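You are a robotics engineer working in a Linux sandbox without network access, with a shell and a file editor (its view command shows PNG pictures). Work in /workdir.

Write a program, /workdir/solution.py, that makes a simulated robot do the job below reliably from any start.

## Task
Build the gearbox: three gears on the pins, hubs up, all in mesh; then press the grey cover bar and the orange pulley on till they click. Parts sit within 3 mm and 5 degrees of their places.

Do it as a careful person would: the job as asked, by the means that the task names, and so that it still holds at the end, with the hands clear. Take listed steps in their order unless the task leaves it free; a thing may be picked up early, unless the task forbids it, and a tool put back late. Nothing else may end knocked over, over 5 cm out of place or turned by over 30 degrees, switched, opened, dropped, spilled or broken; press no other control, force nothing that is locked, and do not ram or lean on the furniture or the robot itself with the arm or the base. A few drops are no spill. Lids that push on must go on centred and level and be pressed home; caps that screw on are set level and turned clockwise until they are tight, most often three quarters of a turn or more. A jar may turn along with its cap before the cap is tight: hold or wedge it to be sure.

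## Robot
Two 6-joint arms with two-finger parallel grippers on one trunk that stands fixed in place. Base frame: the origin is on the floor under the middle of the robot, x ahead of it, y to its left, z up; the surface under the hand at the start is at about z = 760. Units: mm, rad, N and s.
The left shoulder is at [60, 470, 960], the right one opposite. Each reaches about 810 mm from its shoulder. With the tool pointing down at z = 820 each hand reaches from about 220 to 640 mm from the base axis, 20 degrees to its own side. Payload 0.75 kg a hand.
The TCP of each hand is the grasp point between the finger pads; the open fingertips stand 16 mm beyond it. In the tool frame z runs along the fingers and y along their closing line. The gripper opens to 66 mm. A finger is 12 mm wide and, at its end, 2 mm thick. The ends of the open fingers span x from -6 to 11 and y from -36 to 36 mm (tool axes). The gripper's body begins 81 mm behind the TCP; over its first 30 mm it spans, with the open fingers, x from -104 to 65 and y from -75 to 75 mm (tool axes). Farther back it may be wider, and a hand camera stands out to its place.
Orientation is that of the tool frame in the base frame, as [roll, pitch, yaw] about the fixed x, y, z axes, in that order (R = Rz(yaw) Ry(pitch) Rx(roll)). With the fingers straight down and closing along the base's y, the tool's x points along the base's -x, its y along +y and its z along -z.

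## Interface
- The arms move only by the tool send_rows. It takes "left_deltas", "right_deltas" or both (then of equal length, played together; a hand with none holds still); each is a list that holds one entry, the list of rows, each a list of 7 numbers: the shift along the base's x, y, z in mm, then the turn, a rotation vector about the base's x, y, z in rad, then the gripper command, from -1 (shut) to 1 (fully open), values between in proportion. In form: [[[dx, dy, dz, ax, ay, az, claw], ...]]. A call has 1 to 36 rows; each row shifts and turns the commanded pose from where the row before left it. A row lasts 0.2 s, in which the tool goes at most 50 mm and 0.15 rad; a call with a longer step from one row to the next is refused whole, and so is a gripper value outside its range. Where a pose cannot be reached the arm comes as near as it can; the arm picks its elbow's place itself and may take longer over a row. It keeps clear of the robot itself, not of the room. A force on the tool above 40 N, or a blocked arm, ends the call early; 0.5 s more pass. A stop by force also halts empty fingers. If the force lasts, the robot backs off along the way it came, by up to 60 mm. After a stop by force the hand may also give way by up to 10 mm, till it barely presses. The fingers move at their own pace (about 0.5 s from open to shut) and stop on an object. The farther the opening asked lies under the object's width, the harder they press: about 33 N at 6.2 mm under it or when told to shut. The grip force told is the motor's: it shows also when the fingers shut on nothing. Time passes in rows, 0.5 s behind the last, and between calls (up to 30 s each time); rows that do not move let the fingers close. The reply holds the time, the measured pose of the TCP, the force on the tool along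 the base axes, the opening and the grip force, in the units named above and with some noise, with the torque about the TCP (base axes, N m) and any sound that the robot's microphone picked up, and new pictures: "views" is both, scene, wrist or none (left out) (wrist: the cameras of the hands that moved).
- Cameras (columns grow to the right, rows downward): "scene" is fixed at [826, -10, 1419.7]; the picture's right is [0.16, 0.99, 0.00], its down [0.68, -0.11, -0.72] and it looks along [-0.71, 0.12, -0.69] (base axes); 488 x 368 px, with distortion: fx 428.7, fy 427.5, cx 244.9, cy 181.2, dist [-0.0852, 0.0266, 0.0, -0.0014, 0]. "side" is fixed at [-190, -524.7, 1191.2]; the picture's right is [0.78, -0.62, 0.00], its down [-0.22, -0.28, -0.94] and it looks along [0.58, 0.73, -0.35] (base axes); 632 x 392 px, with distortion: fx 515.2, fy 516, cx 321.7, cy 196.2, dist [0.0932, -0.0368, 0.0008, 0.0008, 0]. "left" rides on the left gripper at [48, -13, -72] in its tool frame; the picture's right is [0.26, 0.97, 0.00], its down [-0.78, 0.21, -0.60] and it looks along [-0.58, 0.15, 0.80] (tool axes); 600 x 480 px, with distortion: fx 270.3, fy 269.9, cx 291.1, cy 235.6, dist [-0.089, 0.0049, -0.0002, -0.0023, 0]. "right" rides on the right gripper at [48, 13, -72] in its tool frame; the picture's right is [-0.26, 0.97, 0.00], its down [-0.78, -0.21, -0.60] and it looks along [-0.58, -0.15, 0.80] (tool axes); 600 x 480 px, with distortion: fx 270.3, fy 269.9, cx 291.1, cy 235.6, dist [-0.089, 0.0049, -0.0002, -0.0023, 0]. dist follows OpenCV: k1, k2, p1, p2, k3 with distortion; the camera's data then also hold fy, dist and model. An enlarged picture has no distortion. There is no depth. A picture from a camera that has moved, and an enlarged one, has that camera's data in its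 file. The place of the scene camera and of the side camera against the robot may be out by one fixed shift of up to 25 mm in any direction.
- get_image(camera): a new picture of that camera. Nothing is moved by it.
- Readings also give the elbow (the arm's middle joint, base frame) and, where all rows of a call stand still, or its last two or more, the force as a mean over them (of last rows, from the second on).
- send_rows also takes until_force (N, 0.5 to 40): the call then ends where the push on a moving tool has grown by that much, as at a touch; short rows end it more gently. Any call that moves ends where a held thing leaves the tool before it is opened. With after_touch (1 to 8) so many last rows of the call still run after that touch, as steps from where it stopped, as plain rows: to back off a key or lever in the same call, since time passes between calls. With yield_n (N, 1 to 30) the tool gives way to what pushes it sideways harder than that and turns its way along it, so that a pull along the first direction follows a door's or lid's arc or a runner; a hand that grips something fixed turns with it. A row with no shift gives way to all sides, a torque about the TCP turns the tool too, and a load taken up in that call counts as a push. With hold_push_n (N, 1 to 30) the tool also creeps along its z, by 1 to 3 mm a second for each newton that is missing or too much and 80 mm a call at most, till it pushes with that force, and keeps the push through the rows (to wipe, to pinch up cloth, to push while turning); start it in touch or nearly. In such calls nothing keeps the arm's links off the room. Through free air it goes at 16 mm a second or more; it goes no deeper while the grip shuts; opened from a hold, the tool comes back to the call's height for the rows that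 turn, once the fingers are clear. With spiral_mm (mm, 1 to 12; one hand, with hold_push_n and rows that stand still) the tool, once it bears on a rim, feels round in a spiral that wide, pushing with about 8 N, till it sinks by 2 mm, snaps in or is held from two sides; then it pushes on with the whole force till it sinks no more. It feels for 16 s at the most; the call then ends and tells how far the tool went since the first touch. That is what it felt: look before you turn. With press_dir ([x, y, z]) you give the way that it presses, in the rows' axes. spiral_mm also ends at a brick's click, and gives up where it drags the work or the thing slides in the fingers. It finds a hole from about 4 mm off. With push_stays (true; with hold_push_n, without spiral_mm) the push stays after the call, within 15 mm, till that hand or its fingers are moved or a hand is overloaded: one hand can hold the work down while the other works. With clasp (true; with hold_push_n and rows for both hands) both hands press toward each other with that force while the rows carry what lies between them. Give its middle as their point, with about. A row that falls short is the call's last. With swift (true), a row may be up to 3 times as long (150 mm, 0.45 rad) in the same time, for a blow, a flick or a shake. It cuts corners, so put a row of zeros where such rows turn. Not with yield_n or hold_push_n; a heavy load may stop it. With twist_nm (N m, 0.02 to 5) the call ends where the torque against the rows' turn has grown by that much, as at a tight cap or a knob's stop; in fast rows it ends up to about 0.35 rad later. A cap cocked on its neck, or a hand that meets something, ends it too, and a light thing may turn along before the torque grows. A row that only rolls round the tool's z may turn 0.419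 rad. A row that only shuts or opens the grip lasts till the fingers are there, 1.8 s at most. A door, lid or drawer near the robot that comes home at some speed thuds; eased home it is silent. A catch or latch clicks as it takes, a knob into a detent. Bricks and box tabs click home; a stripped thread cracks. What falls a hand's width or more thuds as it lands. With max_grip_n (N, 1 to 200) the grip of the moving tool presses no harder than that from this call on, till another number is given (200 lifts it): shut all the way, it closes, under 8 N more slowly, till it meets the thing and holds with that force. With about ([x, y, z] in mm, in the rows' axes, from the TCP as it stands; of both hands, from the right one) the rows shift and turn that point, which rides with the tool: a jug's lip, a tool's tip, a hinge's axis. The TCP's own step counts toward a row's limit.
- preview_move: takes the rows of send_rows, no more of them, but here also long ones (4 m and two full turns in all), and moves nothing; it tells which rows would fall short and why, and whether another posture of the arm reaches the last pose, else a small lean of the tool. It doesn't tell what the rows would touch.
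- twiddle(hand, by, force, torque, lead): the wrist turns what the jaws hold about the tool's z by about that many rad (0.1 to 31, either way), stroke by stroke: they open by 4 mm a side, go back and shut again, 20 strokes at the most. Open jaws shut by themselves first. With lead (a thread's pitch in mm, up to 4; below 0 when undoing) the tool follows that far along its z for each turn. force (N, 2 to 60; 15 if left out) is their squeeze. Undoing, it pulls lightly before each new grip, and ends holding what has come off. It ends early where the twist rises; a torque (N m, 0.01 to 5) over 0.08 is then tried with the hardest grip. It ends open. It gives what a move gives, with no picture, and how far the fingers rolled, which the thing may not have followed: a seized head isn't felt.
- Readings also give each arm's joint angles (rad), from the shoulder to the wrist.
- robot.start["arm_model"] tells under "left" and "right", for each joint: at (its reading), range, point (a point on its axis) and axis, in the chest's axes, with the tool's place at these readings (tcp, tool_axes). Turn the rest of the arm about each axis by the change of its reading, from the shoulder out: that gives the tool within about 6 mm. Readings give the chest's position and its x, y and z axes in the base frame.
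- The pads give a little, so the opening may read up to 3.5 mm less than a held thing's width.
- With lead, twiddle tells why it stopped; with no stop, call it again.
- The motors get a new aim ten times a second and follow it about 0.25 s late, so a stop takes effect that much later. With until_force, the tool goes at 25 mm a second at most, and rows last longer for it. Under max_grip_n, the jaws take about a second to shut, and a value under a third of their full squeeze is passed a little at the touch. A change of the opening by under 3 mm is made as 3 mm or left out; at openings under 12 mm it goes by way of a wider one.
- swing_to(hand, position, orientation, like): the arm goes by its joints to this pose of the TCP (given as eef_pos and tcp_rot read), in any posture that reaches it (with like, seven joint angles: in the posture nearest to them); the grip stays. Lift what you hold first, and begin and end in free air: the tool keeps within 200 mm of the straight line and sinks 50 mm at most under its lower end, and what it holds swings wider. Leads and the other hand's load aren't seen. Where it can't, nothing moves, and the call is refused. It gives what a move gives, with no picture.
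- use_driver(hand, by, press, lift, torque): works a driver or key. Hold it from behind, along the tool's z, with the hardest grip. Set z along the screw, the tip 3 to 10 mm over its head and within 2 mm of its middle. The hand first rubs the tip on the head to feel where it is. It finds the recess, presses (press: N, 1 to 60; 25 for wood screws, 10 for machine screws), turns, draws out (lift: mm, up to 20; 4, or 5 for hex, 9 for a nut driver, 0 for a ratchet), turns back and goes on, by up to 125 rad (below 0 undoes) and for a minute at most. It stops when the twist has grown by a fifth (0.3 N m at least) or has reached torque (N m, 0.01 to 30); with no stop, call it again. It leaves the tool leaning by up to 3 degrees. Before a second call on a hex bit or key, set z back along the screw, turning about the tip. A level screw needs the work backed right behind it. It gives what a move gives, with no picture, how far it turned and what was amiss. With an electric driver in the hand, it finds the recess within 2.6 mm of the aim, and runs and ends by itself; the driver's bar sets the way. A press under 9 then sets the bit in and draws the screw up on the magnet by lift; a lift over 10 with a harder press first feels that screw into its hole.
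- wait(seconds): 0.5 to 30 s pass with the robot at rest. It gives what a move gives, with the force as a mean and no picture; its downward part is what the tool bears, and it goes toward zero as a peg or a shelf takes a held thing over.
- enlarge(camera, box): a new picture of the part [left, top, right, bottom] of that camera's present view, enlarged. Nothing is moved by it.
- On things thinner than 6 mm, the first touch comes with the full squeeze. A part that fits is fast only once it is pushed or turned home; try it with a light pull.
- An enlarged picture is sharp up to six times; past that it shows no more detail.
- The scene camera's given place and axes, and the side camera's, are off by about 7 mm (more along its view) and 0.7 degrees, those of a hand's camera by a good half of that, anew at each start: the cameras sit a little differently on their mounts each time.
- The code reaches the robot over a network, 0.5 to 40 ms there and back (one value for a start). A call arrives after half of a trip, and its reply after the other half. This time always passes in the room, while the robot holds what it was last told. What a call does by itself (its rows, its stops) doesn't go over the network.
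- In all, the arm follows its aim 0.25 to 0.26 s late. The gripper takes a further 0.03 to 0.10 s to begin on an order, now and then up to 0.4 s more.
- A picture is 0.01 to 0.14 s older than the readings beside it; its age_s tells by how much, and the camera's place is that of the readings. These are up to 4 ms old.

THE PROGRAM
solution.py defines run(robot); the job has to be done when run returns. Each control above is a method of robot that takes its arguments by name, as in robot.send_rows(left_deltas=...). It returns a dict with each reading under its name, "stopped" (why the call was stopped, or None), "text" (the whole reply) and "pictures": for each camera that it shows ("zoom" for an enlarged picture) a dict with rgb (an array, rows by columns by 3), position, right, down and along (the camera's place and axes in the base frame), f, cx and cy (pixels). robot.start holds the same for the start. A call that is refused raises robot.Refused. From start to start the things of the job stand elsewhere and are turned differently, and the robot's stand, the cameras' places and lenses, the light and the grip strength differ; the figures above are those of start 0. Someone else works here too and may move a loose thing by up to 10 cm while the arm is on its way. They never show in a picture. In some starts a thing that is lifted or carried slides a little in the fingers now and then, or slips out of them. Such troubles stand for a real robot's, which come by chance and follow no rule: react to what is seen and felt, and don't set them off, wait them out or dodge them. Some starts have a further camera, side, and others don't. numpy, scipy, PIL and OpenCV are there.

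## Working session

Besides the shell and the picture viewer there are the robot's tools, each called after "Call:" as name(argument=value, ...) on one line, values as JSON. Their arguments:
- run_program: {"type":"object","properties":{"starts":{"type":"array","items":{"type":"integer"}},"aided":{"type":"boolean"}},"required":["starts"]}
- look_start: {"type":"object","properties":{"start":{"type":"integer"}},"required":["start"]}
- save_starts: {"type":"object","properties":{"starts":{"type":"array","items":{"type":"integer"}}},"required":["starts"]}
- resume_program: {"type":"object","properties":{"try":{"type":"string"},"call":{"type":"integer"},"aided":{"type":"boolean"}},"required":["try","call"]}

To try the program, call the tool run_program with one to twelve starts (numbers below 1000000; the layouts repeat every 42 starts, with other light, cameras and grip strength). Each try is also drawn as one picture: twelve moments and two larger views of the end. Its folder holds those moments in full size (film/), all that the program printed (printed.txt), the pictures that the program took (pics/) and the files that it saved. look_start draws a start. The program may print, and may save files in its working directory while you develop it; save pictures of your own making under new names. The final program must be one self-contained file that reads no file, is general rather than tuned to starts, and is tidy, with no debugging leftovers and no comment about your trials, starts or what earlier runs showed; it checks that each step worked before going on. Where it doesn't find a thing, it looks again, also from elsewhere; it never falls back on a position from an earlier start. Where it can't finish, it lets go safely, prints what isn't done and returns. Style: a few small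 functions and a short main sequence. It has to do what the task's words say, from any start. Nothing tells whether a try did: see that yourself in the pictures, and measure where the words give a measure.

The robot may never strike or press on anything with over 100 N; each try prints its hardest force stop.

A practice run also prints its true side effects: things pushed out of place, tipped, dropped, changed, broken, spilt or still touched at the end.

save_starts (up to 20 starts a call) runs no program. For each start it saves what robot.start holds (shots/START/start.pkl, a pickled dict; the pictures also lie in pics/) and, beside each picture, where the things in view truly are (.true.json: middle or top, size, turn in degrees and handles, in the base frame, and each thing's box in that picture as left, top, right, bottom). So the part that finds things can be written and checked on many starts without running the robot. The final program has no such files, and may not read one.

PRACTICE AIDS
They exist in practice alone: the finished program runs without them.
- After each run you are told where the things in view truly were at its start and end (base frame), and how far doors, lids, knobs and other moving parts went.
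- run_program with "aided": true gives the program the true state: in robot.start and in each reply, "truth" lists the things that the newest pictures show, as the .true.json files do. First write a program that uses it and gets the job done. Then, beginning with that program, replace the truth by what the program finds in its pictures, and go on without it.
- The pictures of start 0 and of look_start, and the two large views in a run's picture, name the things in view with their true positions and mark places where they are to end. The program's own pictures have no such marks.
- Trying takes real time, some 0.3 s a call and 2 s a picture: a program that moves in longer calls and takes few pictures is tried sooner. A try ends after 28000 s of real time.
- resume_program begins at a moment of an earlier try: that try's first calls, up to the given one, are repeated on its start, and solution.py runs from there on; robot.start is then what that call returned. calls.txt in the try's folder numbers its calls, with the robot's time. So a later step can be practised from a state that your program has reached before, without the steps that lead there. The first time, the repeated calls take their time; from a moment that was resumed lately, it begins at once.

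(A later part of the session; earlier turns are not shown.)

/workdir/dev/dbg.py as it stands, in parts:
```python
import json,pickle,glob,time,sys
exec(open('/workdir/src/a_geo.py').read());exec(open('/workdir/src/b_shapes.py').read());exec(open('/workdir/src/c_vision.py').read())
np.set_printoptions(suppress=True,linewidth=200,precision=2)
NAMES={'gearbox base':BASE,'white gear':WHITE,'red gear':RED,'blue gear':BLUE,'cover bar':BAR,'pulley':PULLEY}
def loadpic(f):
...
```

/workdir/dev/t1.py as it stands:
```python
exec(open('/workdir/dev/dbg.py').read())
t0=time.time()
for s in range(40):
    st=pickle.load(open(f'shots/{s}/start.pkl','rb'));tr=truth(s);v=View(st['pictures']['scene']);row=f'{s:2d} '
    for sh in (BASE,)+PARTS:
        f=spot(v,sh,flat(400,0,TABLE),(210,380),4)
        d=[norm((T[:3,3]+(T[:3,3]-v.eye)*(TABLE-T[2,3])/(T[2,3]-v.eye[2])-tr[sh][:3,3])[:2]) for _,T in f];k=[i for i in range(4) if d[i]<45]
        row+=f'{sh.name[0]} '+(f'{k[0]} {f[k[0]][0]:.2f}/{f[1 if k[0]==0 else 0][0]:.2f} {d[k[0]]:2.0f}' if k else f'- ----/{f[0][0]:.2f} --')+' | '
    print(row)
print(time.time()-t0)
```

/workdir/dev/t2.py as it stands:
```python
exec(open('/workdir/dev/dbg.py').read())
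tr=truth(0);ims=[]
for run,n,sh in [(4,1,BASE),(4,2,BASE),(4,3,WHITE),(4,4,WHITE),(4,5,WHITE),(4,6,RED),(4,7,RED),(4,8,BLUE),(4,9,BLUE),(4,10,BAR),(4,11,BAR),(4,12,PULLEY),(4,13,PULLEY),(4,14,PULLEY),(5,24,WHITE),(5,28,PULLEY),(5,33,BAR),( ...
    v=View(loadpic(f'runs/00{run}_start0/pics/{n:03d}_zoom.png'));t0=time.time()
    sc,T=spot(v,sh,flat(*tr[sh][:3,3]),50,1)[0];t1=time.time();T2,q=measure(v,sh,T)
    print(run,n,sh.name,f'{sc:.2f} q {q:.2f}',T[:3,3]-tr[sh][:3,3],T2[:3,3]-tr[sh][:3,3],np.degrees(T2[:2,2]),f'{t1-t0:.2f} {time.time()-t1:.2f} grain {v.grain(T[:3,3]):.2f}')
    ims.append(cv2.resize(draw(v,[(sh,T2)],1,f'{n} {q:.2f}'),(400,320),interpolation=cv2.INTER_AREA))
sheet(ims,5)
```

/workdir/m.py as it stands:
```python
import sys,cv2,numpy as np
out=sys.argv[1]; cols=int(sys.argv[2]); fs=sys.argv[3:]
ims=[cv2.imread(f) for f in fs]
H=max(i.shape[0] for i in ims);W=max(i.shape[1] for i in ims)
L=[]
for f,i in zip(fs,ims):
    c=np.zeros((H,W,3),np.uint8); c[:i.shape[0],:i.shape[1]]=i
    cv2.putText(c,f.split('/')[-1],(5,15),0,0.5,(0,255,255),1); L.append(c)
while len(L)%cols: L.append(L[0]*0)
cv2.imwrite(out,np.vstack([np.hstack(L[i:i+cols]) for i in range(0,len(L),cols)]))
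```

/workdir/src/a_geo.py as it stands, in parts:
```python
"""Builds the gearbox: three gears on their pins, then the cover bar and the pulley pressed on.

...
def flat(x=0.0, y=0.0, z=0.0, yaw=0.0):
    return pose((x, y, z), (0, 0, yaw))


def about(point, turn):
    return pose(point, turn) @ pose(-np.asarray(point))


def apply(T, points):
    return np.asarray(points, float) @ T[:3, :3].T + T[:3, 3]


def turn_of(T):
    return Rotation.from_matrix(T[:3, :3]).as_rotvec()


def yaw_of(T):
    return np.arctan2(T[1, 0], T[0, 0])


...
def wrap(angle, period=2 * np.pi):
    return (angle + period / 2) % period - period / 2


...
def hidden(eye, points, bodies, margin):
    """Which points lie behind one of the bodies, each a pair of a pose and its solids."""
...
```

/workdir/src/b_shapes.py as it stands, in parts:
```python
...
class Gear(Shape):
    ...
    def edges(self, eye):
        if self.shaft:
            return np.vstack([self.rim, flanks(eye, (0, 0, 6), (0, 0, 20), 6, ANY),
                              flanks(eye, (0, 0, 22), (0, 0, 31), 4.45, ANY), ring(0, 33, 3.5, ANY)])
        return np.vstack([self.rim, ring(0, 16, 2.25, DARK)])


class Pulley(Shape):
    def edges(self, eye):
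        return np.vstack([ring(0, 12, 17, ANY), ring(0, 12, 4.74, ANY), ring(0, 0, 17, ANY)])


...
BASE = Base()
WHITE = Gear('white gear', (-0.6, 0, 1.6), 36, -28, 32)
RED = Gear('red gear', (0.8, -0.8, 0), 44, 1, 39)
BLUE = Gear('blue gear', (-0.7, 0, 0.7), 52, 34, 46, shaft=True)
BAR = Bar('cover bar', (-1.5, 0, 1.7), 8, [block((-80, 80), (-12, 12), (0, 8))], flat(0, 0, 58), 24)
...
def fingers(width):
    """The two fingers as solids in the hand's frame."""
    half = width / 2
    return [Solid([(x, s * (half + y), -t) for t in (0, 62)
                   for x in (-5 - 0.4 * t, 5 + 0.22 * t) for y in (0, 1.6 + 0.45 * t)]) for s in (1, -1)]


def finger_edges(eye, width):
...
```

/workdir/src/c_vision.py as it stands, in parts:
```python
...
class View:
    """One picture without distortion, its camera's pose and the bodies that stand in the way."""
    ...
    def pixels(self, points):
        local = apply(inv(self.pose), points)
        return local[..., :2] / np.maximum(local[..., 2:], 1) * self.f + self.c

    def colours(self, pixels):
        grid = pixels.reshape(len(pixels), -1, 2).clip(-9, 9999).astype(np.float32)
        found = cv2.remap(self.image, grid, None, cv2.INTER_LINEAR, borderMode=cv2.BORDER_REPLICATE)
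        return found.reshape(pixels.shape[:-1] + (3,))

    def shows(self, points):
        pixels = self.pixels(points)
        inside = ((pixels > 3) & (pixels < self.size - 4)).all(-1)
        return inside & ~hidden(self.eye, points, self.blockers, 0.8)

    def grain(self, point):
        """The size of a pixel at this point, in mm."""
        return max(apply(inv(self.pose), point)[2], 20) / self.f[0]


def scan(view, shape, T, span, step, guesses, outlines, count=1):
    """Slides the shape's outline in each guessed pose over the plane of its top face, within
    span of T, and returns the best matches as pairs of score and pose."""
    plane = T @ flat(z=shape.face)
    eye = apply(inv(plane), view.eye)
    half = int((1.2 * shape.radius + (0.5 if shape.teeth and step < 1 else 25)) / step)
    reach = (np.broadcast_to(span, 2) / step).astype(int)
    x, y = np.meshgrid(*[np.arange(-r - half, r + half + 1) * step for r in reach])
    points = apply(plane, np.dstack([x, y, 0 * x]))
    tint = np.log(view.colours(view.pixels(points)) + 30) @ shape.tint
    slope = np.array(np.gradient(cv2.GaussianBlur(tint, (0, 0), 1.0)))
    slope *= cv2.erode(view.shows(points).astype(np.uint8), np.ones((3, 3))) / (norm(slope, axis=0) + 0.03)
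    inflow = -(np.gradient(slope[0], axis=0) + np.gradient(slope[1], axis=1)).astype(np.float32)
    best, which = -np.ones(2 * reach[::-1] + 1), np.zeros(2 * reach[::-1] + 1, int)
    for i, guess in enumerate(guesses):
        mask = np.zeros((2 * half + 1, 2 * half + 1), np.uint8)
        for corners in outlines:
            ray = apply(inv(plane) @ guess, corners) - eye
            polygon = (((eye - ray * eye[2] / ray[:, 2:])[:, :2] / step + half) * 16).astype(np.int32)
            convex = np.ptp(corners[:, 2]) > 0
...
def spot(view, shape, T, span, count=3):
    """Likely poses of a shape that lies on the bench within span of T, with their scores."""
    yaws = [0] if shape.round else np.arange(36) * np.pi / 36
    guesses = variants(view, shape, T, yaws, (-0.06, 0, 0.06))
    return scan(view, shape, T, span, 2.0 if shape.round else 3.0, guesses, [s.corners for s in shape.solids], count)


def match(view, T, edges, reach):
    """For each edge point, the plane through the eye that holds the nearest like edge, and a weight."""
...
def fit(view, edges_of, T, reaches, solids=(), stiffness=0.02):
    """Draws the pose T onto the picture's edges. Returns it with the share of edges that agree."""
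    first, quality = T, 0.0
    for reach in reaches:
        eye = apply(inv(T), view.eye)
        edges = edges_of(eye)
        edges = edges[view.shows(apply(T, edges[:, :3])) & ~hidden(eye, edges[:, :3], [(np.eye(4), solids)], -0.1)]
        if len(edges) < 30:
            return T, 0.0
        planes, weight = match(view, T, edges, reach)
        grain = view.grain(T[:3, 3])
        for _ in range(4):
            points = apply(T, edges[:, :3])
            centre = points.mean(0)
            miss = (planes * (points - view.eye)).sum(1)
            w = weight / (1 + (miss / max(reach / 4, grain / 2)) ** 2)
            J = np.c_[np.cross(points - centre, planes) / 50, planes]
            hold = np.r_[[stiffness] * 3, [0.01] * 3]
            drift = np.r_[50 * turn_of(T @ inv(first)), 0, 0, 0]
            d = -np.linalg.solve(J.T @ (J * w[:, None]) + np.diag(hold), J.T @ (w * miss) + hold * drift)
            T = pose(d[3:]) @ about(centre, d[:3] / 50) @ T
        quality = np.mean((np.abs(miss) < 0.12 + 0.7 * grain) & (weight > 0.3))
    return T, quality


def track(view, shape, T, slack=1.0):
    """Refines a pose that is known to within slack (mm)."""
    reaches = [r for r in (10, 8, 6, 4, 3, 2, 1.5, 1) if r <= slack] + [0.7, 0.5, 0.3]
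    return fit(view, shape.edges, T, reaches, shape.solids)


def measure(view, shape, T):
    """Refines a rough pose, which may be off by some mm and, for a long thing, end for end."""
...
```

View /workdir/v/a.png

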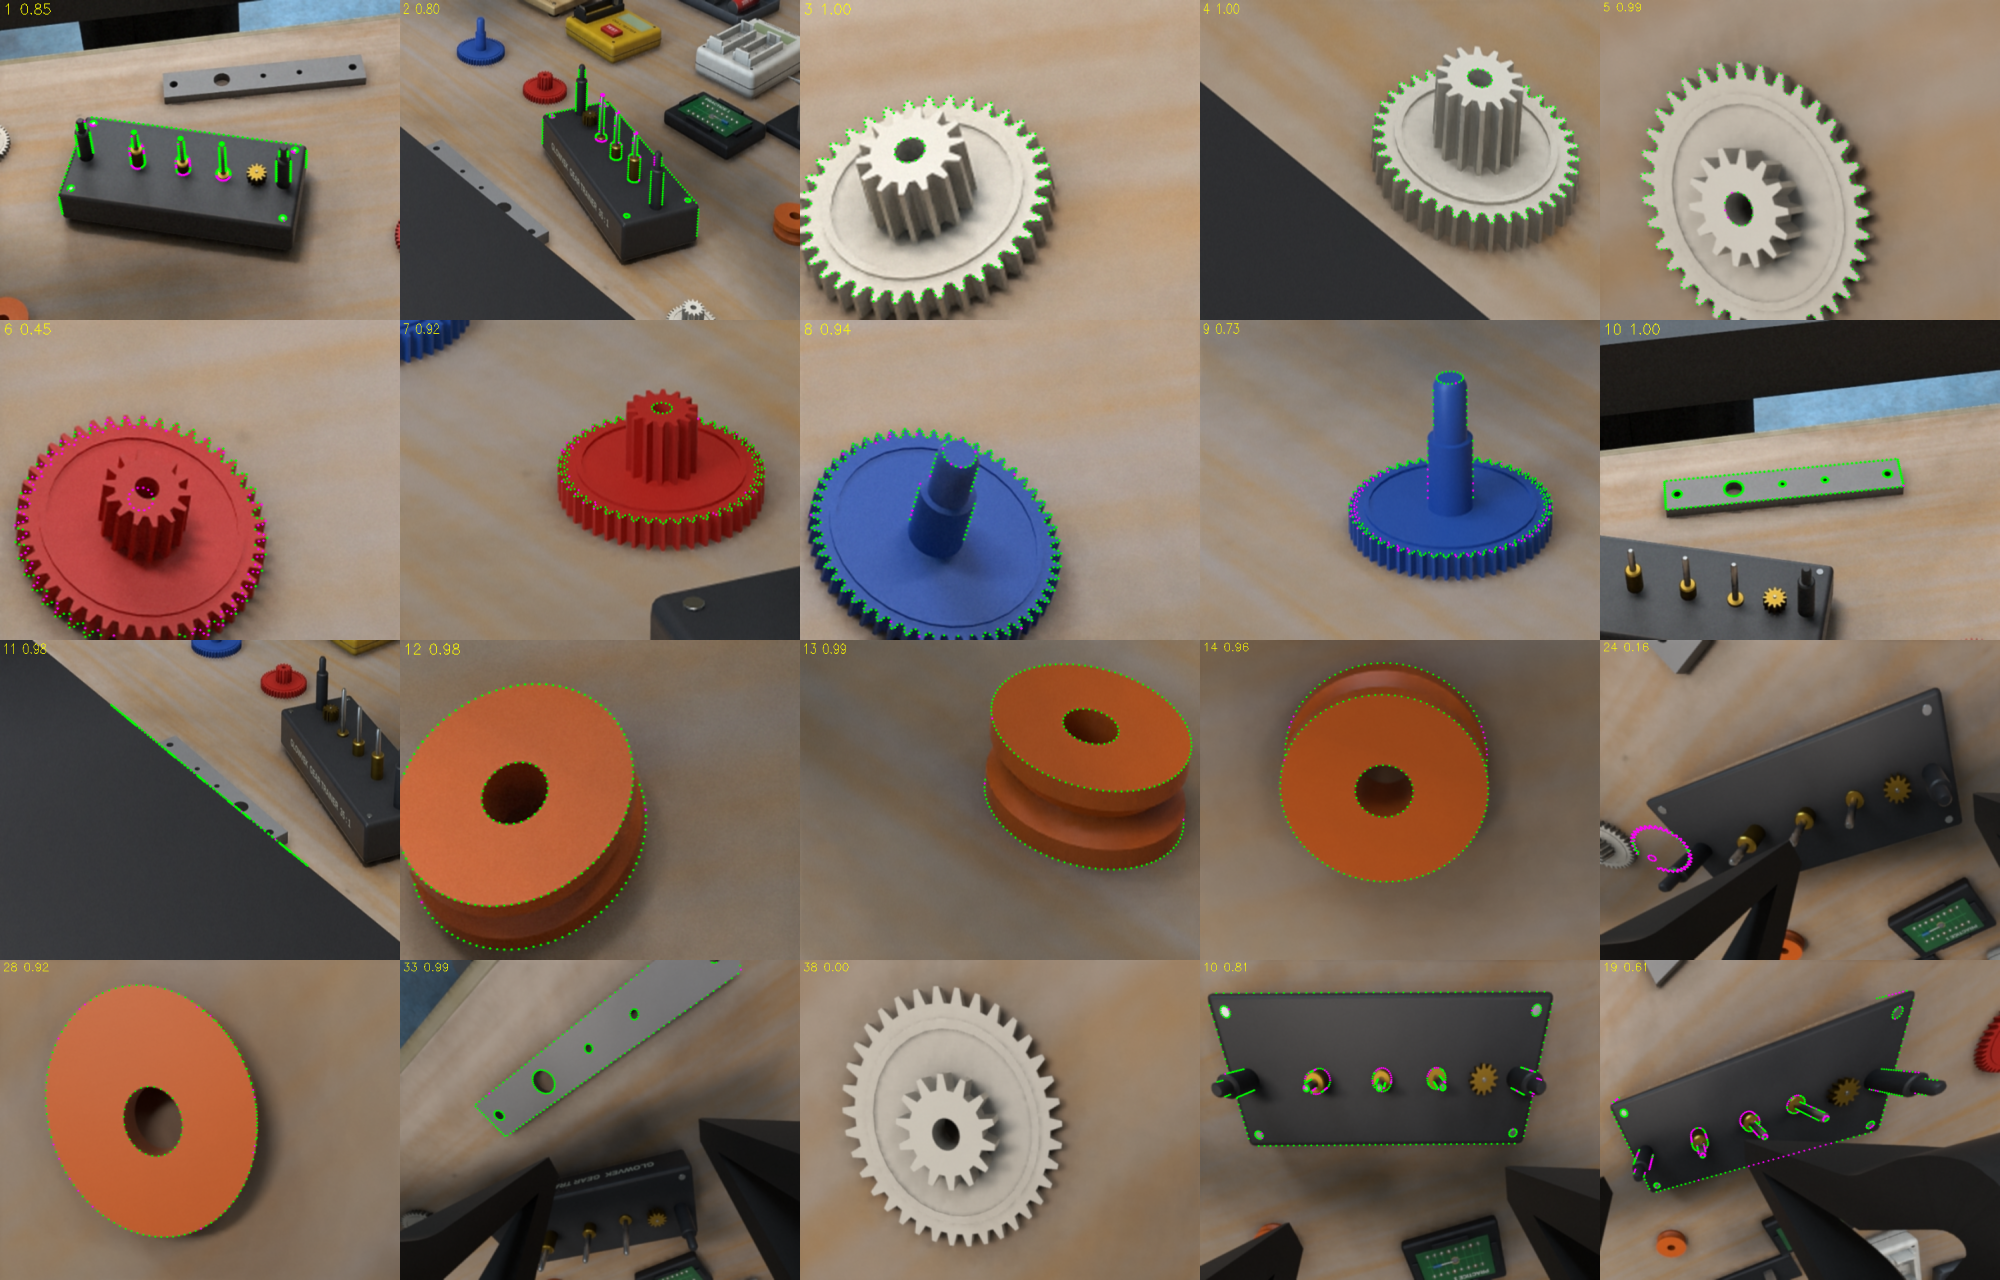

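```bash
cd /workdir && python3 - <<'E'
import re
s=open('src/c_vision.py').read()
s=s.replace("""    tint = np.log(view.colours(view.pixels(points)) + 30) @ shape.tint
    slope = np.array(np.gradient(cv2.GaussianBlur(tint, (0, 0), 1.0)))
""","""    colours = cv2.GaussianBlur(view.colours(view.pixels(points)), (0, 0), 1.0)
    slope = np.array(np.gradient(colours @ shape.tint)) / (colours.mean(2) + 30)
""")
s=s.replace("""        quality = np.mean((np.abs(miss) < 0.12 + 0.7 * grain) & (weight > 0.3))
    return T, quality""","""        quality = np.mean((np.abs(miss) < 0.12 + 0.7 * grain) & (weight > 0.3))
    strayed = norm(turn_of(T @ inv(first))) > 0.3 or norm(T[:3, 3] - first[:3, 3]) > 0.25 * norm(first[:3, 3] - view.eye)
    return (first, 0.0) if strayed else (T, quality)""")
open('src/c_vision.py','w').write(s)
E
python3 dev/t2.py | cut -c1-120; python3 dev/t1.py | grep -v "b 0.*w 0.*r 0.*b 0.*c 0.*p 0"
cat > src/d_arm.py <<'E'
# ---------------------------------------------------------------- arms

def aim(position, yaw, lean):
    """The hand's pose with its camera behind it as it faces yaw, the fingertips leaning ahead."""
    return pose(position, (0, 0, yaw)) @ pose(turn=(0, np.pi - lean, 0))


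def heading(T):
    return np.arctan2(-T[0, 1], T[1, 1])


def raised(T, height):
    return flat(z=height) @ T


def between(A, B, share):
    return pose(A[:3, 3] + share * (B[:3, 3] - A[:3, 3]), share * turn_of(B @ inv(A))) @ pose(turn=turn_of(A))


class Camera:
    """A camera with what is known of its place; `fix` takes its readings to the level frame."""

    def __init__(self, robot, name):
        self.robot, self.name, self.fix = robot, name, np.eye(4)
        self.first = robot.start['pictures'][name]
        self.lens = View(self.first)

    def blockers(self):
        return []

    def place(self):
        return self.fix @ self.lens.pose

    def view(self):
        return View(self.robot.get_image(camera=self.name)['pictures'][self.name], self.fix, self.blockers())

    def zoom(self, points, margin):
        """An enlarged view of these points."""
        local = apply(inv(self.place()), points)
        xy = (local[:, :2] / np.maximum(local[:, 2:], 10)).clip(-1.3, 1.3)
        uv = xy * (1 + self.first.get('dist', [0])[0] * (xy ** 2).sum(1, keepdims=True)) * self.lens.f + self.lens.c
        pad = margin * self.lens.f[0] / max(local[:, 2].mean(), 50)
        low = np.clip(uv.min(0) - pad, 0, self.lens.size - 60)
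        high = np.clip(uv.max(0) + pad, low + 59, self.lens.size - 1)
        reply = self.robot.enlarge(camera=self.name, box=[int(v) for v in (*low, *high)])
        return View(reply['pictures']['zoom'], self.fix, self.blockers())


class Hand(Camera):
    """An arm with its gripper and camera; `load` is the part it holds, at `held` in its frame."""

    def __init__(self, robot, name):
        super().__init__(robot, name)
        self.shoulder = np.add(robot.start['chest position'], robot.start['arm_model'][name]['point'][1])
        self.tip = pose((3.3, 0, 16.5))
        self.claw, self.load, self.held = 1.0, None, None
        self.read(robot.start)
        self.mount = inv(self.tool) @ self.lens.pose

    def read(self, reply):
        turn = Rotation.from_euler('xyz', reply[self.name + '_tcp_rot']).as_rotvec()
        self.tool = pose(reply[self.name + '_eef_pos'], turn)
        self.width = reply[self.name + '_width']
        self.force = np.array(reply[self.name + '_contact_force'])
        return reply

    @property
    def pose(self):
        return self.fix @ self.tool @ self.tip

    def place(self):
        return self.fix @ self.tool @ self.mount

    def blockers(self):
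        load = [(self.pose @ self.held, self.load.solids)] if self.load else []
        return [(self.pose, fingers(self.width + (2 if self.load else 0)))] + load

    def level(self, T):
        """Corrects the frame by a thing that is known to lie on the bench; returns its new pose."""
        change = about(self.pose[:3, 3], np.cross(T[:3, 2], UP))
        change = raised(change, TABLE - (change @ T)[2, 3])
        self.fix = change @ self.fix
        return change @ T

    def bearing(self, point):
        return np.arctan2(*(point - self.shoulder)[1::-1])

    def send(self, rows, **options):
        for first in range(0, len(rows), 36):
            part = [[float(v) for v in (*row, self.claw)] for row in rows[first:first + 36]]
            reply = self.read(self.robot.send_rows(**{self.name + '_deltas': [part]}, **options))
            if reply['stopped']:
                break
        return reply

    def move(self, *goals, step=30.0, **options):
        """Goes through these poses in straight lines, by at most step (mm) a row."""
        rows, here = [], self.pose @ inv(self.tip)
        for goal in goals:
            goal = goal @ inv(self.tip)
            shift, turn = goal[:3, 3] - here[:3, 3], turn_of(goal @ inv(here))
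            count = int(max(norm(shift) / step, norm(turn) / 0.12)) + 1
            rows += [np.r_[shift, turn] / count] * count
            here = goal
        return self.send(rows, **options)

    def open(self, width):
        self.claw = float(np.clip(width / 33 - 1, -1, 1))
        return self.send([np.zeros(6)] * 2)

    def land(self, goal, rise=20.0):
        """Comes down on the goal with every joint turning the same way each time, so that the
        joints' friction leaves the same offset and a correction carries over."""
        over = raised(goal, rise)
        ahead = self.bearing(goal[:3, 3])
        aside = about(self.shoulder, (0, 0, 0.025)) @ over
        twist = 0.03 * np.array([np.cos(ahead), np.sin(ahead), -0.03 / 0.03])
        aside = about(aside[:3, 3] - 200 * aside[:3, 2], twist) @ aside
        return self.move(raised(self.pose, rise), aside, aside, over, over,
                         *[raised(goal, rise * k / 5) for k in range(4, -1, -1)])

    def travel(self, goal, height=TABLE + 120):
        """Goes up, across and down to the goal, rolling the way that the wrist can."""
        start = raised(self.pose, max(height - self.pose[2, 3], 0))
        end = raised(goal, max(height - goal[2, 3], 0))
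        roll = [wrap(heading(T) - self.bearing(T[:3, 3])) for T in (start, end)]
        swing = roll[1] - roll[0] + self.bearing(end[:3, 3]) - self.bearing(start[:3, 3])
        unturned = about(end[:3, 3], (0, 0, -swing)) @ end
        path = [between(start, unturned, k / 6) for k in range(1, 7)]
        path = [about(T[:3, 3], (0, 0, swing * k / 6)) @ T for k, T in enumerate(path, 1)]
        return self.move(start, *path, goal)

    def find_fingertips(self):
        """Measures where the camera sees the open fingers."""
        view = self.zoom(apply(self.pose, [(x, y, z) for x in (-14, 10) for y in (-45, 45) for z in (0, -25)]), 6)
        view.blockers = []
        T, quality = fit(view, lambda eye: finger_edges(eye, self.width), self.pose,
                         (10, 8, 6, 4, 3, 2, 1, 1), stiffness=1e6)
        if quality > 0.5:
            self.tip = pose((inv(self.fix @ self.tool) @ T)[:3, 3])
        return quality


E
cat > src/x_dbg.py <<'E'
import pickle
np.set_printoptions(suppress=True,linewidth=200,precision=2)
NAMES={'gearbox base':BASE,'white gear':WHITE,'red gear':RED,'blue gear':BLUE,'cover bar':BAR,'pulley':PULLEY}
def truths(o): return {NAMES[t['name']]:flat(*t['centre'][:2],t['foot_top_z'][0],np.radians(t['yaw'])) for t in o.get('truth',[]) if t['name'] in NAMES}
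_n=[0]
def snap(view,items,text='',sc=1.3):
    im=cv2.resize(view.image[:,:,::-1].clip(0,255).astype(np.uint8),None,fx=sc,fy=sc,interpolation=cv2.INTER_CUBIC)
    def P(p):return tuple(int(x) for x in ((np.clip(p,-3000,3000)+.5)*sc-.5)*16)
    for T,sol in view.blockers:
        for s in sol:cv2.polylines(im,[cv2.convexHull(np.array([P(p) for p in view.pixels(apply(T,s.corners))]))],True,(255,255,0),1,cv2.LINE_AA,4)
    for sh,T in items:
        eye=apply(inv(T),view.eye);E=sh.edges(eye);E=E[view.shows(apply(T,E[:,:3]))&~hidden(eye,E[:,:3],[(np.eye(4),sh.solids)],-.1)]
        if len(E)==0:continue
        pl,w=match(view,T,E,.3);W=apply(T,E[:,:3]);ok=(np.abs((pl*(W-view.eye)).sum(1))<.12+.7*view.grain(T[:3,3]))&(w>.3)
        for p,o in zip(view.pixels(W),ok):cv2.circle(im,P(p),14,(0,255,0) if o else (255,0,255),-1,cv2.LINE_AA,4)
    cv2.putText(im,text,(4,36),0,.55,(0,255,255),1)
    cv2.imwrite(f'd{_n[0]:03d}.jpg',im);_n[0]+=1
def show(T): return f'{T[:3,3]} {np.degrees(turn_of(T))}'
def tail(o):
    t=o['text'];return f"stopped={o['stopped']} | "+' / '.join(l for l in t.split('\n') if not l.startswith(('left','right','chest','t:')) and l.strip())[:400]
E
cat > src/x_exp1.py <<'E'
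def pick(hand,sh,T,lean):
    yaw=hand.bearing(T[:3,3]);zt=sh.face+1.5+5*np.sin(lean) if sh.teeth else 1.5+5*np.sin(lean)
    def grasp(T):
        y=yaw if sh.round else yaw_of(T)+(np.pi if abs(wrap(yaw_of(T)-yaw))>np.pi/2 else 0)
        return aim(T[:3,3]+[0,0,zt],y,lean)
    hand.travel(grasp(T)@pose((0,0,-90)))
    print('fingers',hand.find_fingertips(),hand.tip[:3,3])
    v=hand.view();sc,T=spot(v,sh,T,60,1)[0]
    v=hand.zoom(apply(T,sh.corners),10);T,q=measure(v,sh,T);snap(v,[(sh,T)],f'{q:.2f}');print('seen',sc,q,show(T))
    T=hand.level(T);hand.open(sh.grip+16)
    for h in (25,8,0,0):
        if h==25:hand.move(grasp(T)@pose((0,0,-h)))
        else:hand.land(raised(grasp(T),h),15)
        v=hand.zoom(apply(T,sh.corners),6);T2,q=track(v,sh,T,1)
        if q<.7:T2,q=measure(v,sh,T)
        snap(v,[(sh,T2)],f'{q:.2f}');print(h,'moved',show(inv(flat(*T[:3,3]))@T2),q);T=hand.level(T2)
        e=inv(grasp(T))@hand.pose;print('   err',show(e),hand.force)
        if h==0 and abs(e[0,3])<1.2 and abs(e[2,3])<1 and abs(e[1,3])<2.5:break
    o=hand.open(0);print('shut',hand.width,o[hand.name+'_gripper_force'],tail(o))
    held=inv(hand.pose)@T;held[1,3]=0
    hand.move(raised(hand.pose,40),step=10)
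    v=hand.zoom(apply(hand.pose@held,sh.corners),5);T2,q=measure(v,sh,hand.pose@held) if sh.round else track(v,sh,hand.pose@held,3);snap(v,[(sh,T2)],f'{q:.2f}')
    print('held',q,show(inv(held)@inv(hand.pose)@T2),hand.width)
    hand.load,hand.held=sh,inv(hand.pose)@T2
def look(hand,B,on,slack=1.5):
    sh=hand.load;v=hand.zoom(apply(B,BASE.corners),3);v.blockers+=[(B@s.seat,s.solids) for s in on]
    B2,qb=track(v,BASE,B,slack);snap(v,[(BASE,B2)],f'{qb:.2f}')
    v=hand.zoom(apply(hand.pose@hand.held,sh.corners),3);v.blockers=v.blockers[:1];T,q=track(v,sh,hand.pose@hand.held,1)
    if q<.6:T,q=measure(v,sh,hand.pose@hand.held)
    snap(v,[(sh,T)],f'{q:.2f}')
    d=inv(hand.held)@inv(hand.pose)@T;hand.held=inv(hand.pose)@T;dB=inv(B)@B2
    B=hand.level(B2);rel=inv(B@sh.seat)@hand.pose@hand.held
    print(f'  q {qb:.2f} {q:.2f} base moved',show(dB),'slid',show(d),'\n     rel',rel[:3,3],np.degrees(rel[:2,2]),f'{np.degrees(yaw_of(rel)):.1f}','F',hand.force)
    return B,rel
def place(hand,B,on,lean):
    sh=hand.load;top={WHITE:63,RED:63,BLUE:63,BAR:79,PULLEY:79}[sh]
    def goal(B,z):
        S=B@sh.seat@flat(z=z-sh.seat[2,3])
        if sh.round:
            G=S@inv(hand.held);G=about(S[:3,3],(0,0,wrap(hand.bearing(S[:3,3])-heading(G))))@G
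            return G
        return S@inv(hand.held)
    hand.travel(goal(B,100)@pose((25,0,-20)))
    v=hand.view();v.blockers+=[(B@s.seat,s.solids) for s in on];B2,q=max((track(v,BASE,B,s) for s in(10,4)),key=lambda r:r[1]);snap(v,[(BASE,B2)],f'{q:.2f}');print('base',q,show(B2));B=hand.level(B2)
    hand.move(goal(B,top+15));B,rel=look(hand,B,on,4)
    for i in range(5):
        hand.land(goal(B,top+4));B,rel=look(hand,B,on)
        if i and norm(rel[:2,3])<.7:break
    for i in range(9):
        z=hand.pose[2,3];o=hand.send([[0,0,-1,0,0,0]]*5,until_force=8)
        print('down',hand.pose[2,3]-z,hand.force,tail(o))
        if o['stopped'] or i%3==1:B,rel=look(hand,B,on)
        if o['stopped']:break
    if rel[2,3]>1.5:
        o=hand.send([np.zeros(6)]*5,hold_push_n=8,spiral_mm=3,press_dir=[0,0,-1]);print('spiral',hand.force,tail(o));B,rel=look(hand,B,on,2)
    if rel[2,3]>1.5:
        o=hand.send([np.zeros(6)]*15,hold_push_n=8,press_dir=[0,0,-1]);print('push',hand.force,tail(o));B,rel=look(hand,B,on,2)
    hand.open(sh.grip+10);hand.load=None;hand.move(raised(hand.pose,60),step=10)
    o=hand.robot.get_image(camera='scene');print({t['name']:(t['centre'],t['yaw'],t['tilt']) for t in o['truth'] if t['name'] in NAMES})
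    hand.open(66)
def run(robot):
    L,R=Hand(robot,'left'),Hand(robot,'right');tr=truths(robot.start)
    L.travel(aim((260,350,980),-.5,0))
    pick(R,WHITE,tr[WHITE],.1);place(R,tr[BASE],[],.1)
E
cat > mk.sh <<'E'
#!/bin/sh
cd /workdir/src; cat [a-w]_*.py "$@" > ../solution.py; python3 -m py_compile ../solution.py
E
chmod +x mk.sh; ./mk.sh x_dbg.py x_exp1.py
```

```text
4 1 base 0.80 q 0.84 [  6. -12.   0.] [  5.3  -13.49   2.52] [-0.21  0.51] 0.13 0.31 grain 0.60
4 2 base 0.79 q 0.80 [18.  3.  0.] [15.93 -0.39  3.43] [0.16 0.04] 0.13 0.30 grain 0.57
4 3 white gear 0.61 q 1.00 [-32.58 -21.8  -39.28] [  6.42 -13.81   4.45] [-0.33  0.44] 0.01 0.13 grain 0.13
4 4 white gear 0.67 q 1.00 [ 52.38  27.08 -25.57] [12.86 -4.25  5.98] [0.06 0.11] 0.00 0.13 grain 0.13
4 5 white gear 0.57 q 0.99 [ -6.62 -14.03 -17.17] [-5.13 -9.38  2.96] [1.04 0.47] 0.00 0.13 grain 0.12
4 6 red gear 0.68 q 0.99 [-22.9   -1.2  -39.28] [  6.57 -13.34   2.24] [-0.45  0.42] 0.00 0.15 grain 0.16
4 7 red gear 0.80 q 0.90 [ 56.06  45.68 -25.57] [13.46 -3.24  4.59] [0.06 0.13] 0.00 0.15 grain 0.15
4 8 blue gear 0.66 q 0.94 [-21.08   5.16 -39.28] [  7.24 -14.02   2.51] [-0.49  0.45] 0.01 0.19 grain 0.19
4 9 blue gear 0.84 q 0.73 [20.  6.  0.] [13.64 -3.1   4.1 ] [0.09 0.14] 0.01 0.19 grain 0.17
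4 10 cover bar 0.60 q 1.00 [  3. -12.   0.] [  5.76 -13.35   2.34] [0.28 0.41] 0.09 0.10 grain 0.56
4 11 cover bar 0.42 q 0.38 [ 50.7   45.1  -25.39] [ 38.08  25.55 -15.06] [12.21 -1.11] 0.09 0.11 grain 0.57
4 12 pulley 0.59 q 0.98 [-21.58 -18.72 -38.86] [  5.21 -13.76   3.32] [-0.21  0.45] 0.00 0.06 grain 0.13
4 13 pulley 0.67 q 0.99 [ 57.38  28.16 -25.15] [14.02 -2.71  4.77] [0.05 0.14] 0.00 0.06 grain 0.12
4 14 pulley 0.77 q 0.95 [  2.38  -2.94 -16.75] [-6.27 -0.48 -1.14] [1.05 0.74] 0.00 0.06 grain 0.12
5 24 white gear 0.35 q 0.16 [ 29.73   7.28 -10.08] [32.09 20.58  2.62] [1.01 3.61] 0.00 0.12 grain 0.52
5 28 pulley 0.72 q 0.92 [-3.92 -7.03 -8.37] [-5.55 -5.82  1.61] [0.76 1.98] 0.00 0.06 grain 0.13
5 33 cover bar 0.57 q 0.99 [ -2.86 -12.86  -8.53] [-3.69 -8.31 -0.7 ] [0.67 1.28] 0.09 0.11 grain 0.41
5 38 blue gear 0.00 q 0.00 [-57.67 -73.96   9.03] [ -70.01 -109.48   21.77] [0.72 3.36] 0.00 0.15 grain 0.06
5 10 base 0.72 q 0.81 [ -4.8   -6.58 -11.82] [-6.33 -7.76  0.33] [1.2  0.83] 0.12 0.37 grain 0.43
5 19 base 0.68 q 0.61 [-5.5  -1.76 -8.32] [-7.86 -3.73 -0.91] [1.28 0.72] 0.12 0.35 grain 0.53
 0 b 0 0.81/0.53 13 | w 0 0.70/0.61  9 | r 0 0.75/0.57 23 | b 0 0.78/0.42 29 | c - ----/0.81 -- | p 0 0.69/0.57  7 | 
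 2 b 0 0.81/0.58 16 | w 0 0.73/0.67  7 | r 0 0.77/0.57 13 | b 0 0.79/0.48 15 | c - ----/0.82 -- | p 0 0.66/0.60 13 | 
 4 b 0 0.76/0.61 36 | w 1 0.65/0.68 28 | r 0 0.73/0.56 40 | b 0 0.77/0.54 32 | c 0 0.72/0.68 28 | p 0 0.62/0.53 31 | 
 5 b 0 0.80/0.66 18 | w 0 0.69/0.65 16 | r 0 0.74/0.54 20 | b 0 0.78/0.36 25 | c - ----/0.85 -- | p 0 0.67/0.55  7 | 
 7 b 0 0.81/0.60 13 | w 0 0.71/0.65 16 | r 0 0.71/0.59  7 | b 0 0.76/0.37 13 | c - ----/0.78 -- | p 0 0.68/0.48 14 | 
 8 b 0 0.80/0.61 25 | w 0 0.71/0.69 25 | r 0 0.73/0.57 20 | b 0 0.74/0.38 23 | c - ----/0.80 -- | p 0 0.68/0.50 20 | 
11 b 0 0.77/0.53 18 | w 1 0.69/0.72 14 | r 0 0.76/0.62 16 | b 0 0.81/0.40 23 | c 0 0.69/0.59 25 | p 0 0.71/0.61 14 | 
35 b 0 0.70/0.53  2 | w 0 0.73/0.59 22 | r 0 0.74/0.53  4 | b 0 0.76/0.39  4 | c - ----/0.77 -- | p 0 0.63/0.57 18 | 
36 b 0 0.78/0.55 38 | w 1 0.66/0.67 39 | r 0 0.77/0.59 38 | b 0 0.81/0.35 41 | c 0 0.67/0.58 40 | p 0 0.68/0.61 41 | 
15.25470232963562
```

Call:
run_program(starts=[0], aided=true)

```text
start 0: the program ran to its end; ended at 67 s after 51 calls; force stops 0; side effects: none; picture: runs/009_start0/film.png
truly, at the start (base frame, mm): gearbox base middle [349.0, 6.0, 794.0], turned -108.0 degrees; white gear middle [283.0, -140.0, 768.0], turned 37.0 degrees; red gear middle [411.0, 170.0, 768.0], turned 39.0 degrees; blue gear middle [408.0, 276.0, 776.0], turned 179.0 degrees; cover bar middle [255.0, 77.0, 764.0], turned -92.0 degrees; pulley middle [433.0, -122.0, 766.0], turned 89.0 degrees; green practice board middle [495.0, 15.0, 774.0], turned -90.0 degrees; steel board holder middle [495.0, 15.0, 767.0], turned -90.0 degrees; soldering iron middle [561.0, -105.0, 799.0], turned -90.0 degrees; soldering iron rest middle [560.0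, -90.0, 783.0], turned -90.0 degrees; tester contact spring middle [521.0, 232.0, 785.0], slid to -0.0 (shut 0.0, open 2.0); first bay contact spring middle [576.0, 80.0, 791.0], slid to -0.0 (shut 0.0, open 2.0); test button middle [526.0, 188.0, 780.0], slid to -0.0 (shut 0.0, open 2.0); yellow battery tester middle [545.0, 205.0, 774.0], turned -94.0 degrees; white battery charger middle [620.0, 65.0, 777.0], turned -88.0 degrees; yellow bell button middle [552.0, 373.0, 779.0], slid to -0.0 (shut 0.0, open 2.0)
truly, at the end (base frame, mm): gearbox base middle [349.0, 6.0, 794.0], turned -108.0 degrees; white gear middle [440.0, 35.0, 770.0], turned -93.0 degrees; red gear middle [411.0, 170.0, 768.0], turned 39.0 degrees; blue gear middle [408.0, 276.0, 776.0], turned 179.0 degrees; cover bar middle [255.0, 77.0, 764.0], turned -92.0 degrees; pulley middle [433.0, -122.0, 766.0], turned 89.0 degrees; green practice board middle [495.0, 15.0, 774.0], turned -90.0 degrees; steel board holder middle [495.0, 15.0, 767.0], turned -90.0 degrees; first bay contact spring middle [576.0, 80.0, 791.0], slid to -0.0 (shut 0.0, open 2.0); test button middle [526.0, 188.0, 780.0], slid to -0.0 (shut 0.0, open 2.0); soldering iron rest middle [560.0, -90.0, 783.0], turned -90.0 degrees; tester contact spring middle [521.0, 232.0, 785.0], slid to -0.0 (shut 0.0, open 2.0); yellow battery tester middle [545.0, 205.0, 774.0], turned -94.0 degrees; soldering iron middle [561.0, -105.0, 799.0], turned -90.0 degrees; white battery charger middle [620.0, 65.0, 777.0], turned -88.0 degrees; yellow bell button middle [552.0, 373.0, 779.0], slid to -0.0 (shut 0.0, open 2.0)
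truly, parts that move: tester contact spring slides from 0 (shut) to 2 (open) mm: -0 at the start, -0 to -0 on the way, -0 at the end; first bay contact spring slides from 0 (shut) to 2 (open) mm: -0 at the start, -0 to -0 on the way, -0 at the end; test button slides from 0 (shut) to 2 (open) mm: -0 at the start, -0 to -0 on the way, -0 at the end; yellow bell button slides from 0 (shut) to 2 (open) mm: -0 at the start, -0 to -0 on the way, -0 at the end; servo dial turns from 0 (shut) to 180 (open) degrees: 0 at the start, 0 to 0 on the way, 0 at the end; motor switch slides from 0 (shut) to 12 (open) mm: 0 at the start, 0 to 0 on the way, 0 at the end
 [349.48  -2.37 761.33] [  -0.      0.48 -104.77]
  q 0.71 0.64 base moved [-0.8   1.41  0.88] [-0.25 -0.08 -0.11] slid [-0.01 -0.17  0.68] [0.08 1.04 0.01] 
     rel [ 0.43 -4.77 46.91] [-1.35  0.37] 159.5 F [ -5.9 -11.7  -0.2]
  q 0.76 0.63 base moved [ 0.63  0.44 -0.11] [ 0.11  0.05 -0.1 ] slid [-0.56  0.18 -0.57] [ 0.11 -0.07 -0.  ] 
     rel [-4.56  1.07 35.51] [0.7  0.39] 159.1 F [3.6 5.5 1. ]
  q 0.75 0.64 base moved [-0.14 -0.24  0.14] [-0.04 -0.12 -0.02] slid [ 0.19 -0.02  0.36] [0.06 0.2  0.01] 
     rel [-0.58  1.01 36.86] [ 0.18 -0.11] 159.7 F [1.7 4.2 1.9]
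  q 0.76 0.66 base moved [-0.27 -0.   -0.38] [ 0.04 -0.03  0.01] slid [ 0.08 -0.22 -0.47] [-0.03 -0.08  0.04] 
     rel [ 2.26 -0.02 34.07] [-0.24  0.14] 159.5 F [0.9 2.9 1.5]
  q 0.75 0.67 base moved [ 0.37 -0.13  0.18] [-0.    0.04 -0.02] slid [-0.14  0.22  0.48] [-0.04  0.09 -0.04] 
     rel [ 0.23  1.6  34.84] [ 0.2  -0.16] 159.3 F [3.4 4.7 1.5]
  q 0.76 0.65 base moved [ 0.25  0.06 -0.6 ] [-0.09 -0.07  0.01] slid [-0.68 -0.36 -1.58] [ 0.17 -0.03  0.03] 
     rel [-0.78 -1.35 37.71] [ 0.25 -0.07] 159.5 F [1.9 1.9 2.7]
down -5.796312960739101 [-2.2 -3.   1.7] stopped=None | 
down -0.7025098747991478 [-5.6 -6.9 -1.1] stopped=stopped in row 5 (right hand): the force on the tool changed by as much as was asked; the commanded pose now lies on the row's line, as far along as the tool got | stopped in row 5 (right hand): the force on the tool changed by as much as was asked; the commanded pose now lies on the row's line, as far along as the tool got
  q 0.79 0.68 base moved [-0.45  0.    0.8 ] [0.04 0.07 0.05] slid [0.53 0.43 1.77] [-0.15 -0.02  0.04] 
     rel [-0.43 -1.34 32.14] [ 0.04 -0.15] 159.5 F [-5.6 -6.9 -1.1]
spiral [ -6.  -11.8  11.1] stopped=None | the right tool went since the first touch: [0.5, 1.3, 0.1]
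  q 0.73 0.66 base moved [ 0.11  0.68 -0.41] [-0.   -0.09 -0.08] slid [ 0.1  -0.05 -0.12] [ 0.07  0.18 -0.01] 
     rel [-6.92 -0.27 32.47] [ 1.72 -0.84] 158.2 F [ -6.  -11.8  11.1]
push [ -6.2 -10.6   9.1] stopped=None | 
  q 0.77 0.66 base moved [ 0.26 -0.12  0.06] [-0.25 -0.16 -0.01] slid [-0.05  0.04 -0.35] [0.12 0.01 0.09] 
     rel [-8.03 -0.76 32.3 ] [ 1.64 -0.88] 159.0 F [ -6.2 -10.6   9.1]
{'gearbox base': ([349.0, 6.0, 794.0], -108.0, 0), 'white gear': ([440.0, 29.0, 770.0], -91.0, 135), 'red gear': ([411.0, 170.0, 768.0], 39.0, 0), 'blue gear': ([408.0, 276.0, 776.0], 179.0, 0), 'cover bar': ([255.0, 77.0, 764.0], -92.0, 0), 'pulley': ([433.0, -122.0, 766.0], 89.0, 0)}
```

```bash
cd /workdir; head -20 runs/009_start0/printed.txt; ls runs/009_start0; cd runs/009_start0; python3 ../../m.py ../../v/a.png 3 d003.jpg d004.jpg d005.jpg d006.jpg d009.jpg d010.jpg d019.jpg d020.jpg d021.jpg
```

```text
fingers 0.9772727272727273 [ 7.36 -0.77 14.36]
seen 0.7276158928871155 0.9956521739130435 [ 281.05 -150.51  760.54] [-0.66  1.02 42.46]
25 moved [ 1.47  0.1  -0.32] [-0.03 -0.13 42.28] 0.9953488372093023
   err [  1.95   0.47 -26.01] [-0.18  0.63 -0.32] [-0.2 -0.3  1.9]
8 moved [0.78 0.02 0.23] [-0.06 -0.03 42.23] 1.0
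   err [ 0.02  3.74 -8.32] [-0.22  0.05 -0.09] [-0.8  0.4  2.1]
0 moved [ 0.09 -0.59 -0.11] [-0.06 -0.01 42.18] 1.0
   err [-2.28 -0.79 -1.05] [ 0.14 -0.49 -0.08] [0.9 1.7 1.6]
0 moved [-1.47  1.39 -0.06] [-0.01 -0.   41.98] 1.0
   err [ 1.08 -1.55  0.59] [-0.13 -0.21  0.26] [0.1 1.4 2. ]
shut 11.9 32.5 stopped=None | 
held 0.8969072164948454 [-0.66 -0.45  0.22] [-0.65 -0.88  9.44] 11.9
base 0.6652542372881356 [349.48  -2.37 761.33] [  -0.      0.48 -104.77]
  q 0.71 0.64 base moved [-0.8   1.41  0.88] [-0.25 -0.08 -0.11] slid [-0.01 -0.17  0.68] [0.08 1.04 0.01] 
     rel [ 0.43 -4.77 46.91] [-1.35  0.37] 159.5 F [ -5.9 -11.7  -0.2]
  q 0.76 0.63 base moved [ 0.63  0.44 -0.11] [ 0.11  0.05 -0.1 ] slid [-0.56  0.18 -0.57] [ 0.11 -0.07 -0.  ] 
     rel [-4.56  1.07 35.51] [0.7  0.39] 159.1 F [3.6 5.5 1. ]
  q 0.75 0.64 base moved [-0.14 -0.24  0.14] [-0.04 -0.12 -0.02] slid [ 0.19 -0.02  0.36] [0.06 0.2  0.01] 
     rel [-0.58  1.01 36.86] [ 0.18 -0.11] 159.7 F [1.7 4.2 1.9]
  q 0.76 0.66 base moved [-0.27 -0.   -0.38] [ 0.04 -0.03  0.01] slid [ 0.08 -0.22 -0.47] [-0.03 -0.08  0.04] 
calls.txt
d000.jpg
d001.jpg
d002.jpg
d003.jpg
d004.jpg
d005.jpg
d006.jpg
d007.jpg
d008.jpg
d009.jpg
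d010.jpg
d011.jpg
d012.jpg
d013.jpg
d014.jpg
d015.jpg
d016.jpg
d017.jpg
d018.jpg
d019.jpg
d020.jpg
d021.jpg
d022.jpg
d023.jpg
d024.jpg
film
film.png
pics
printed.txt
solution.py
```

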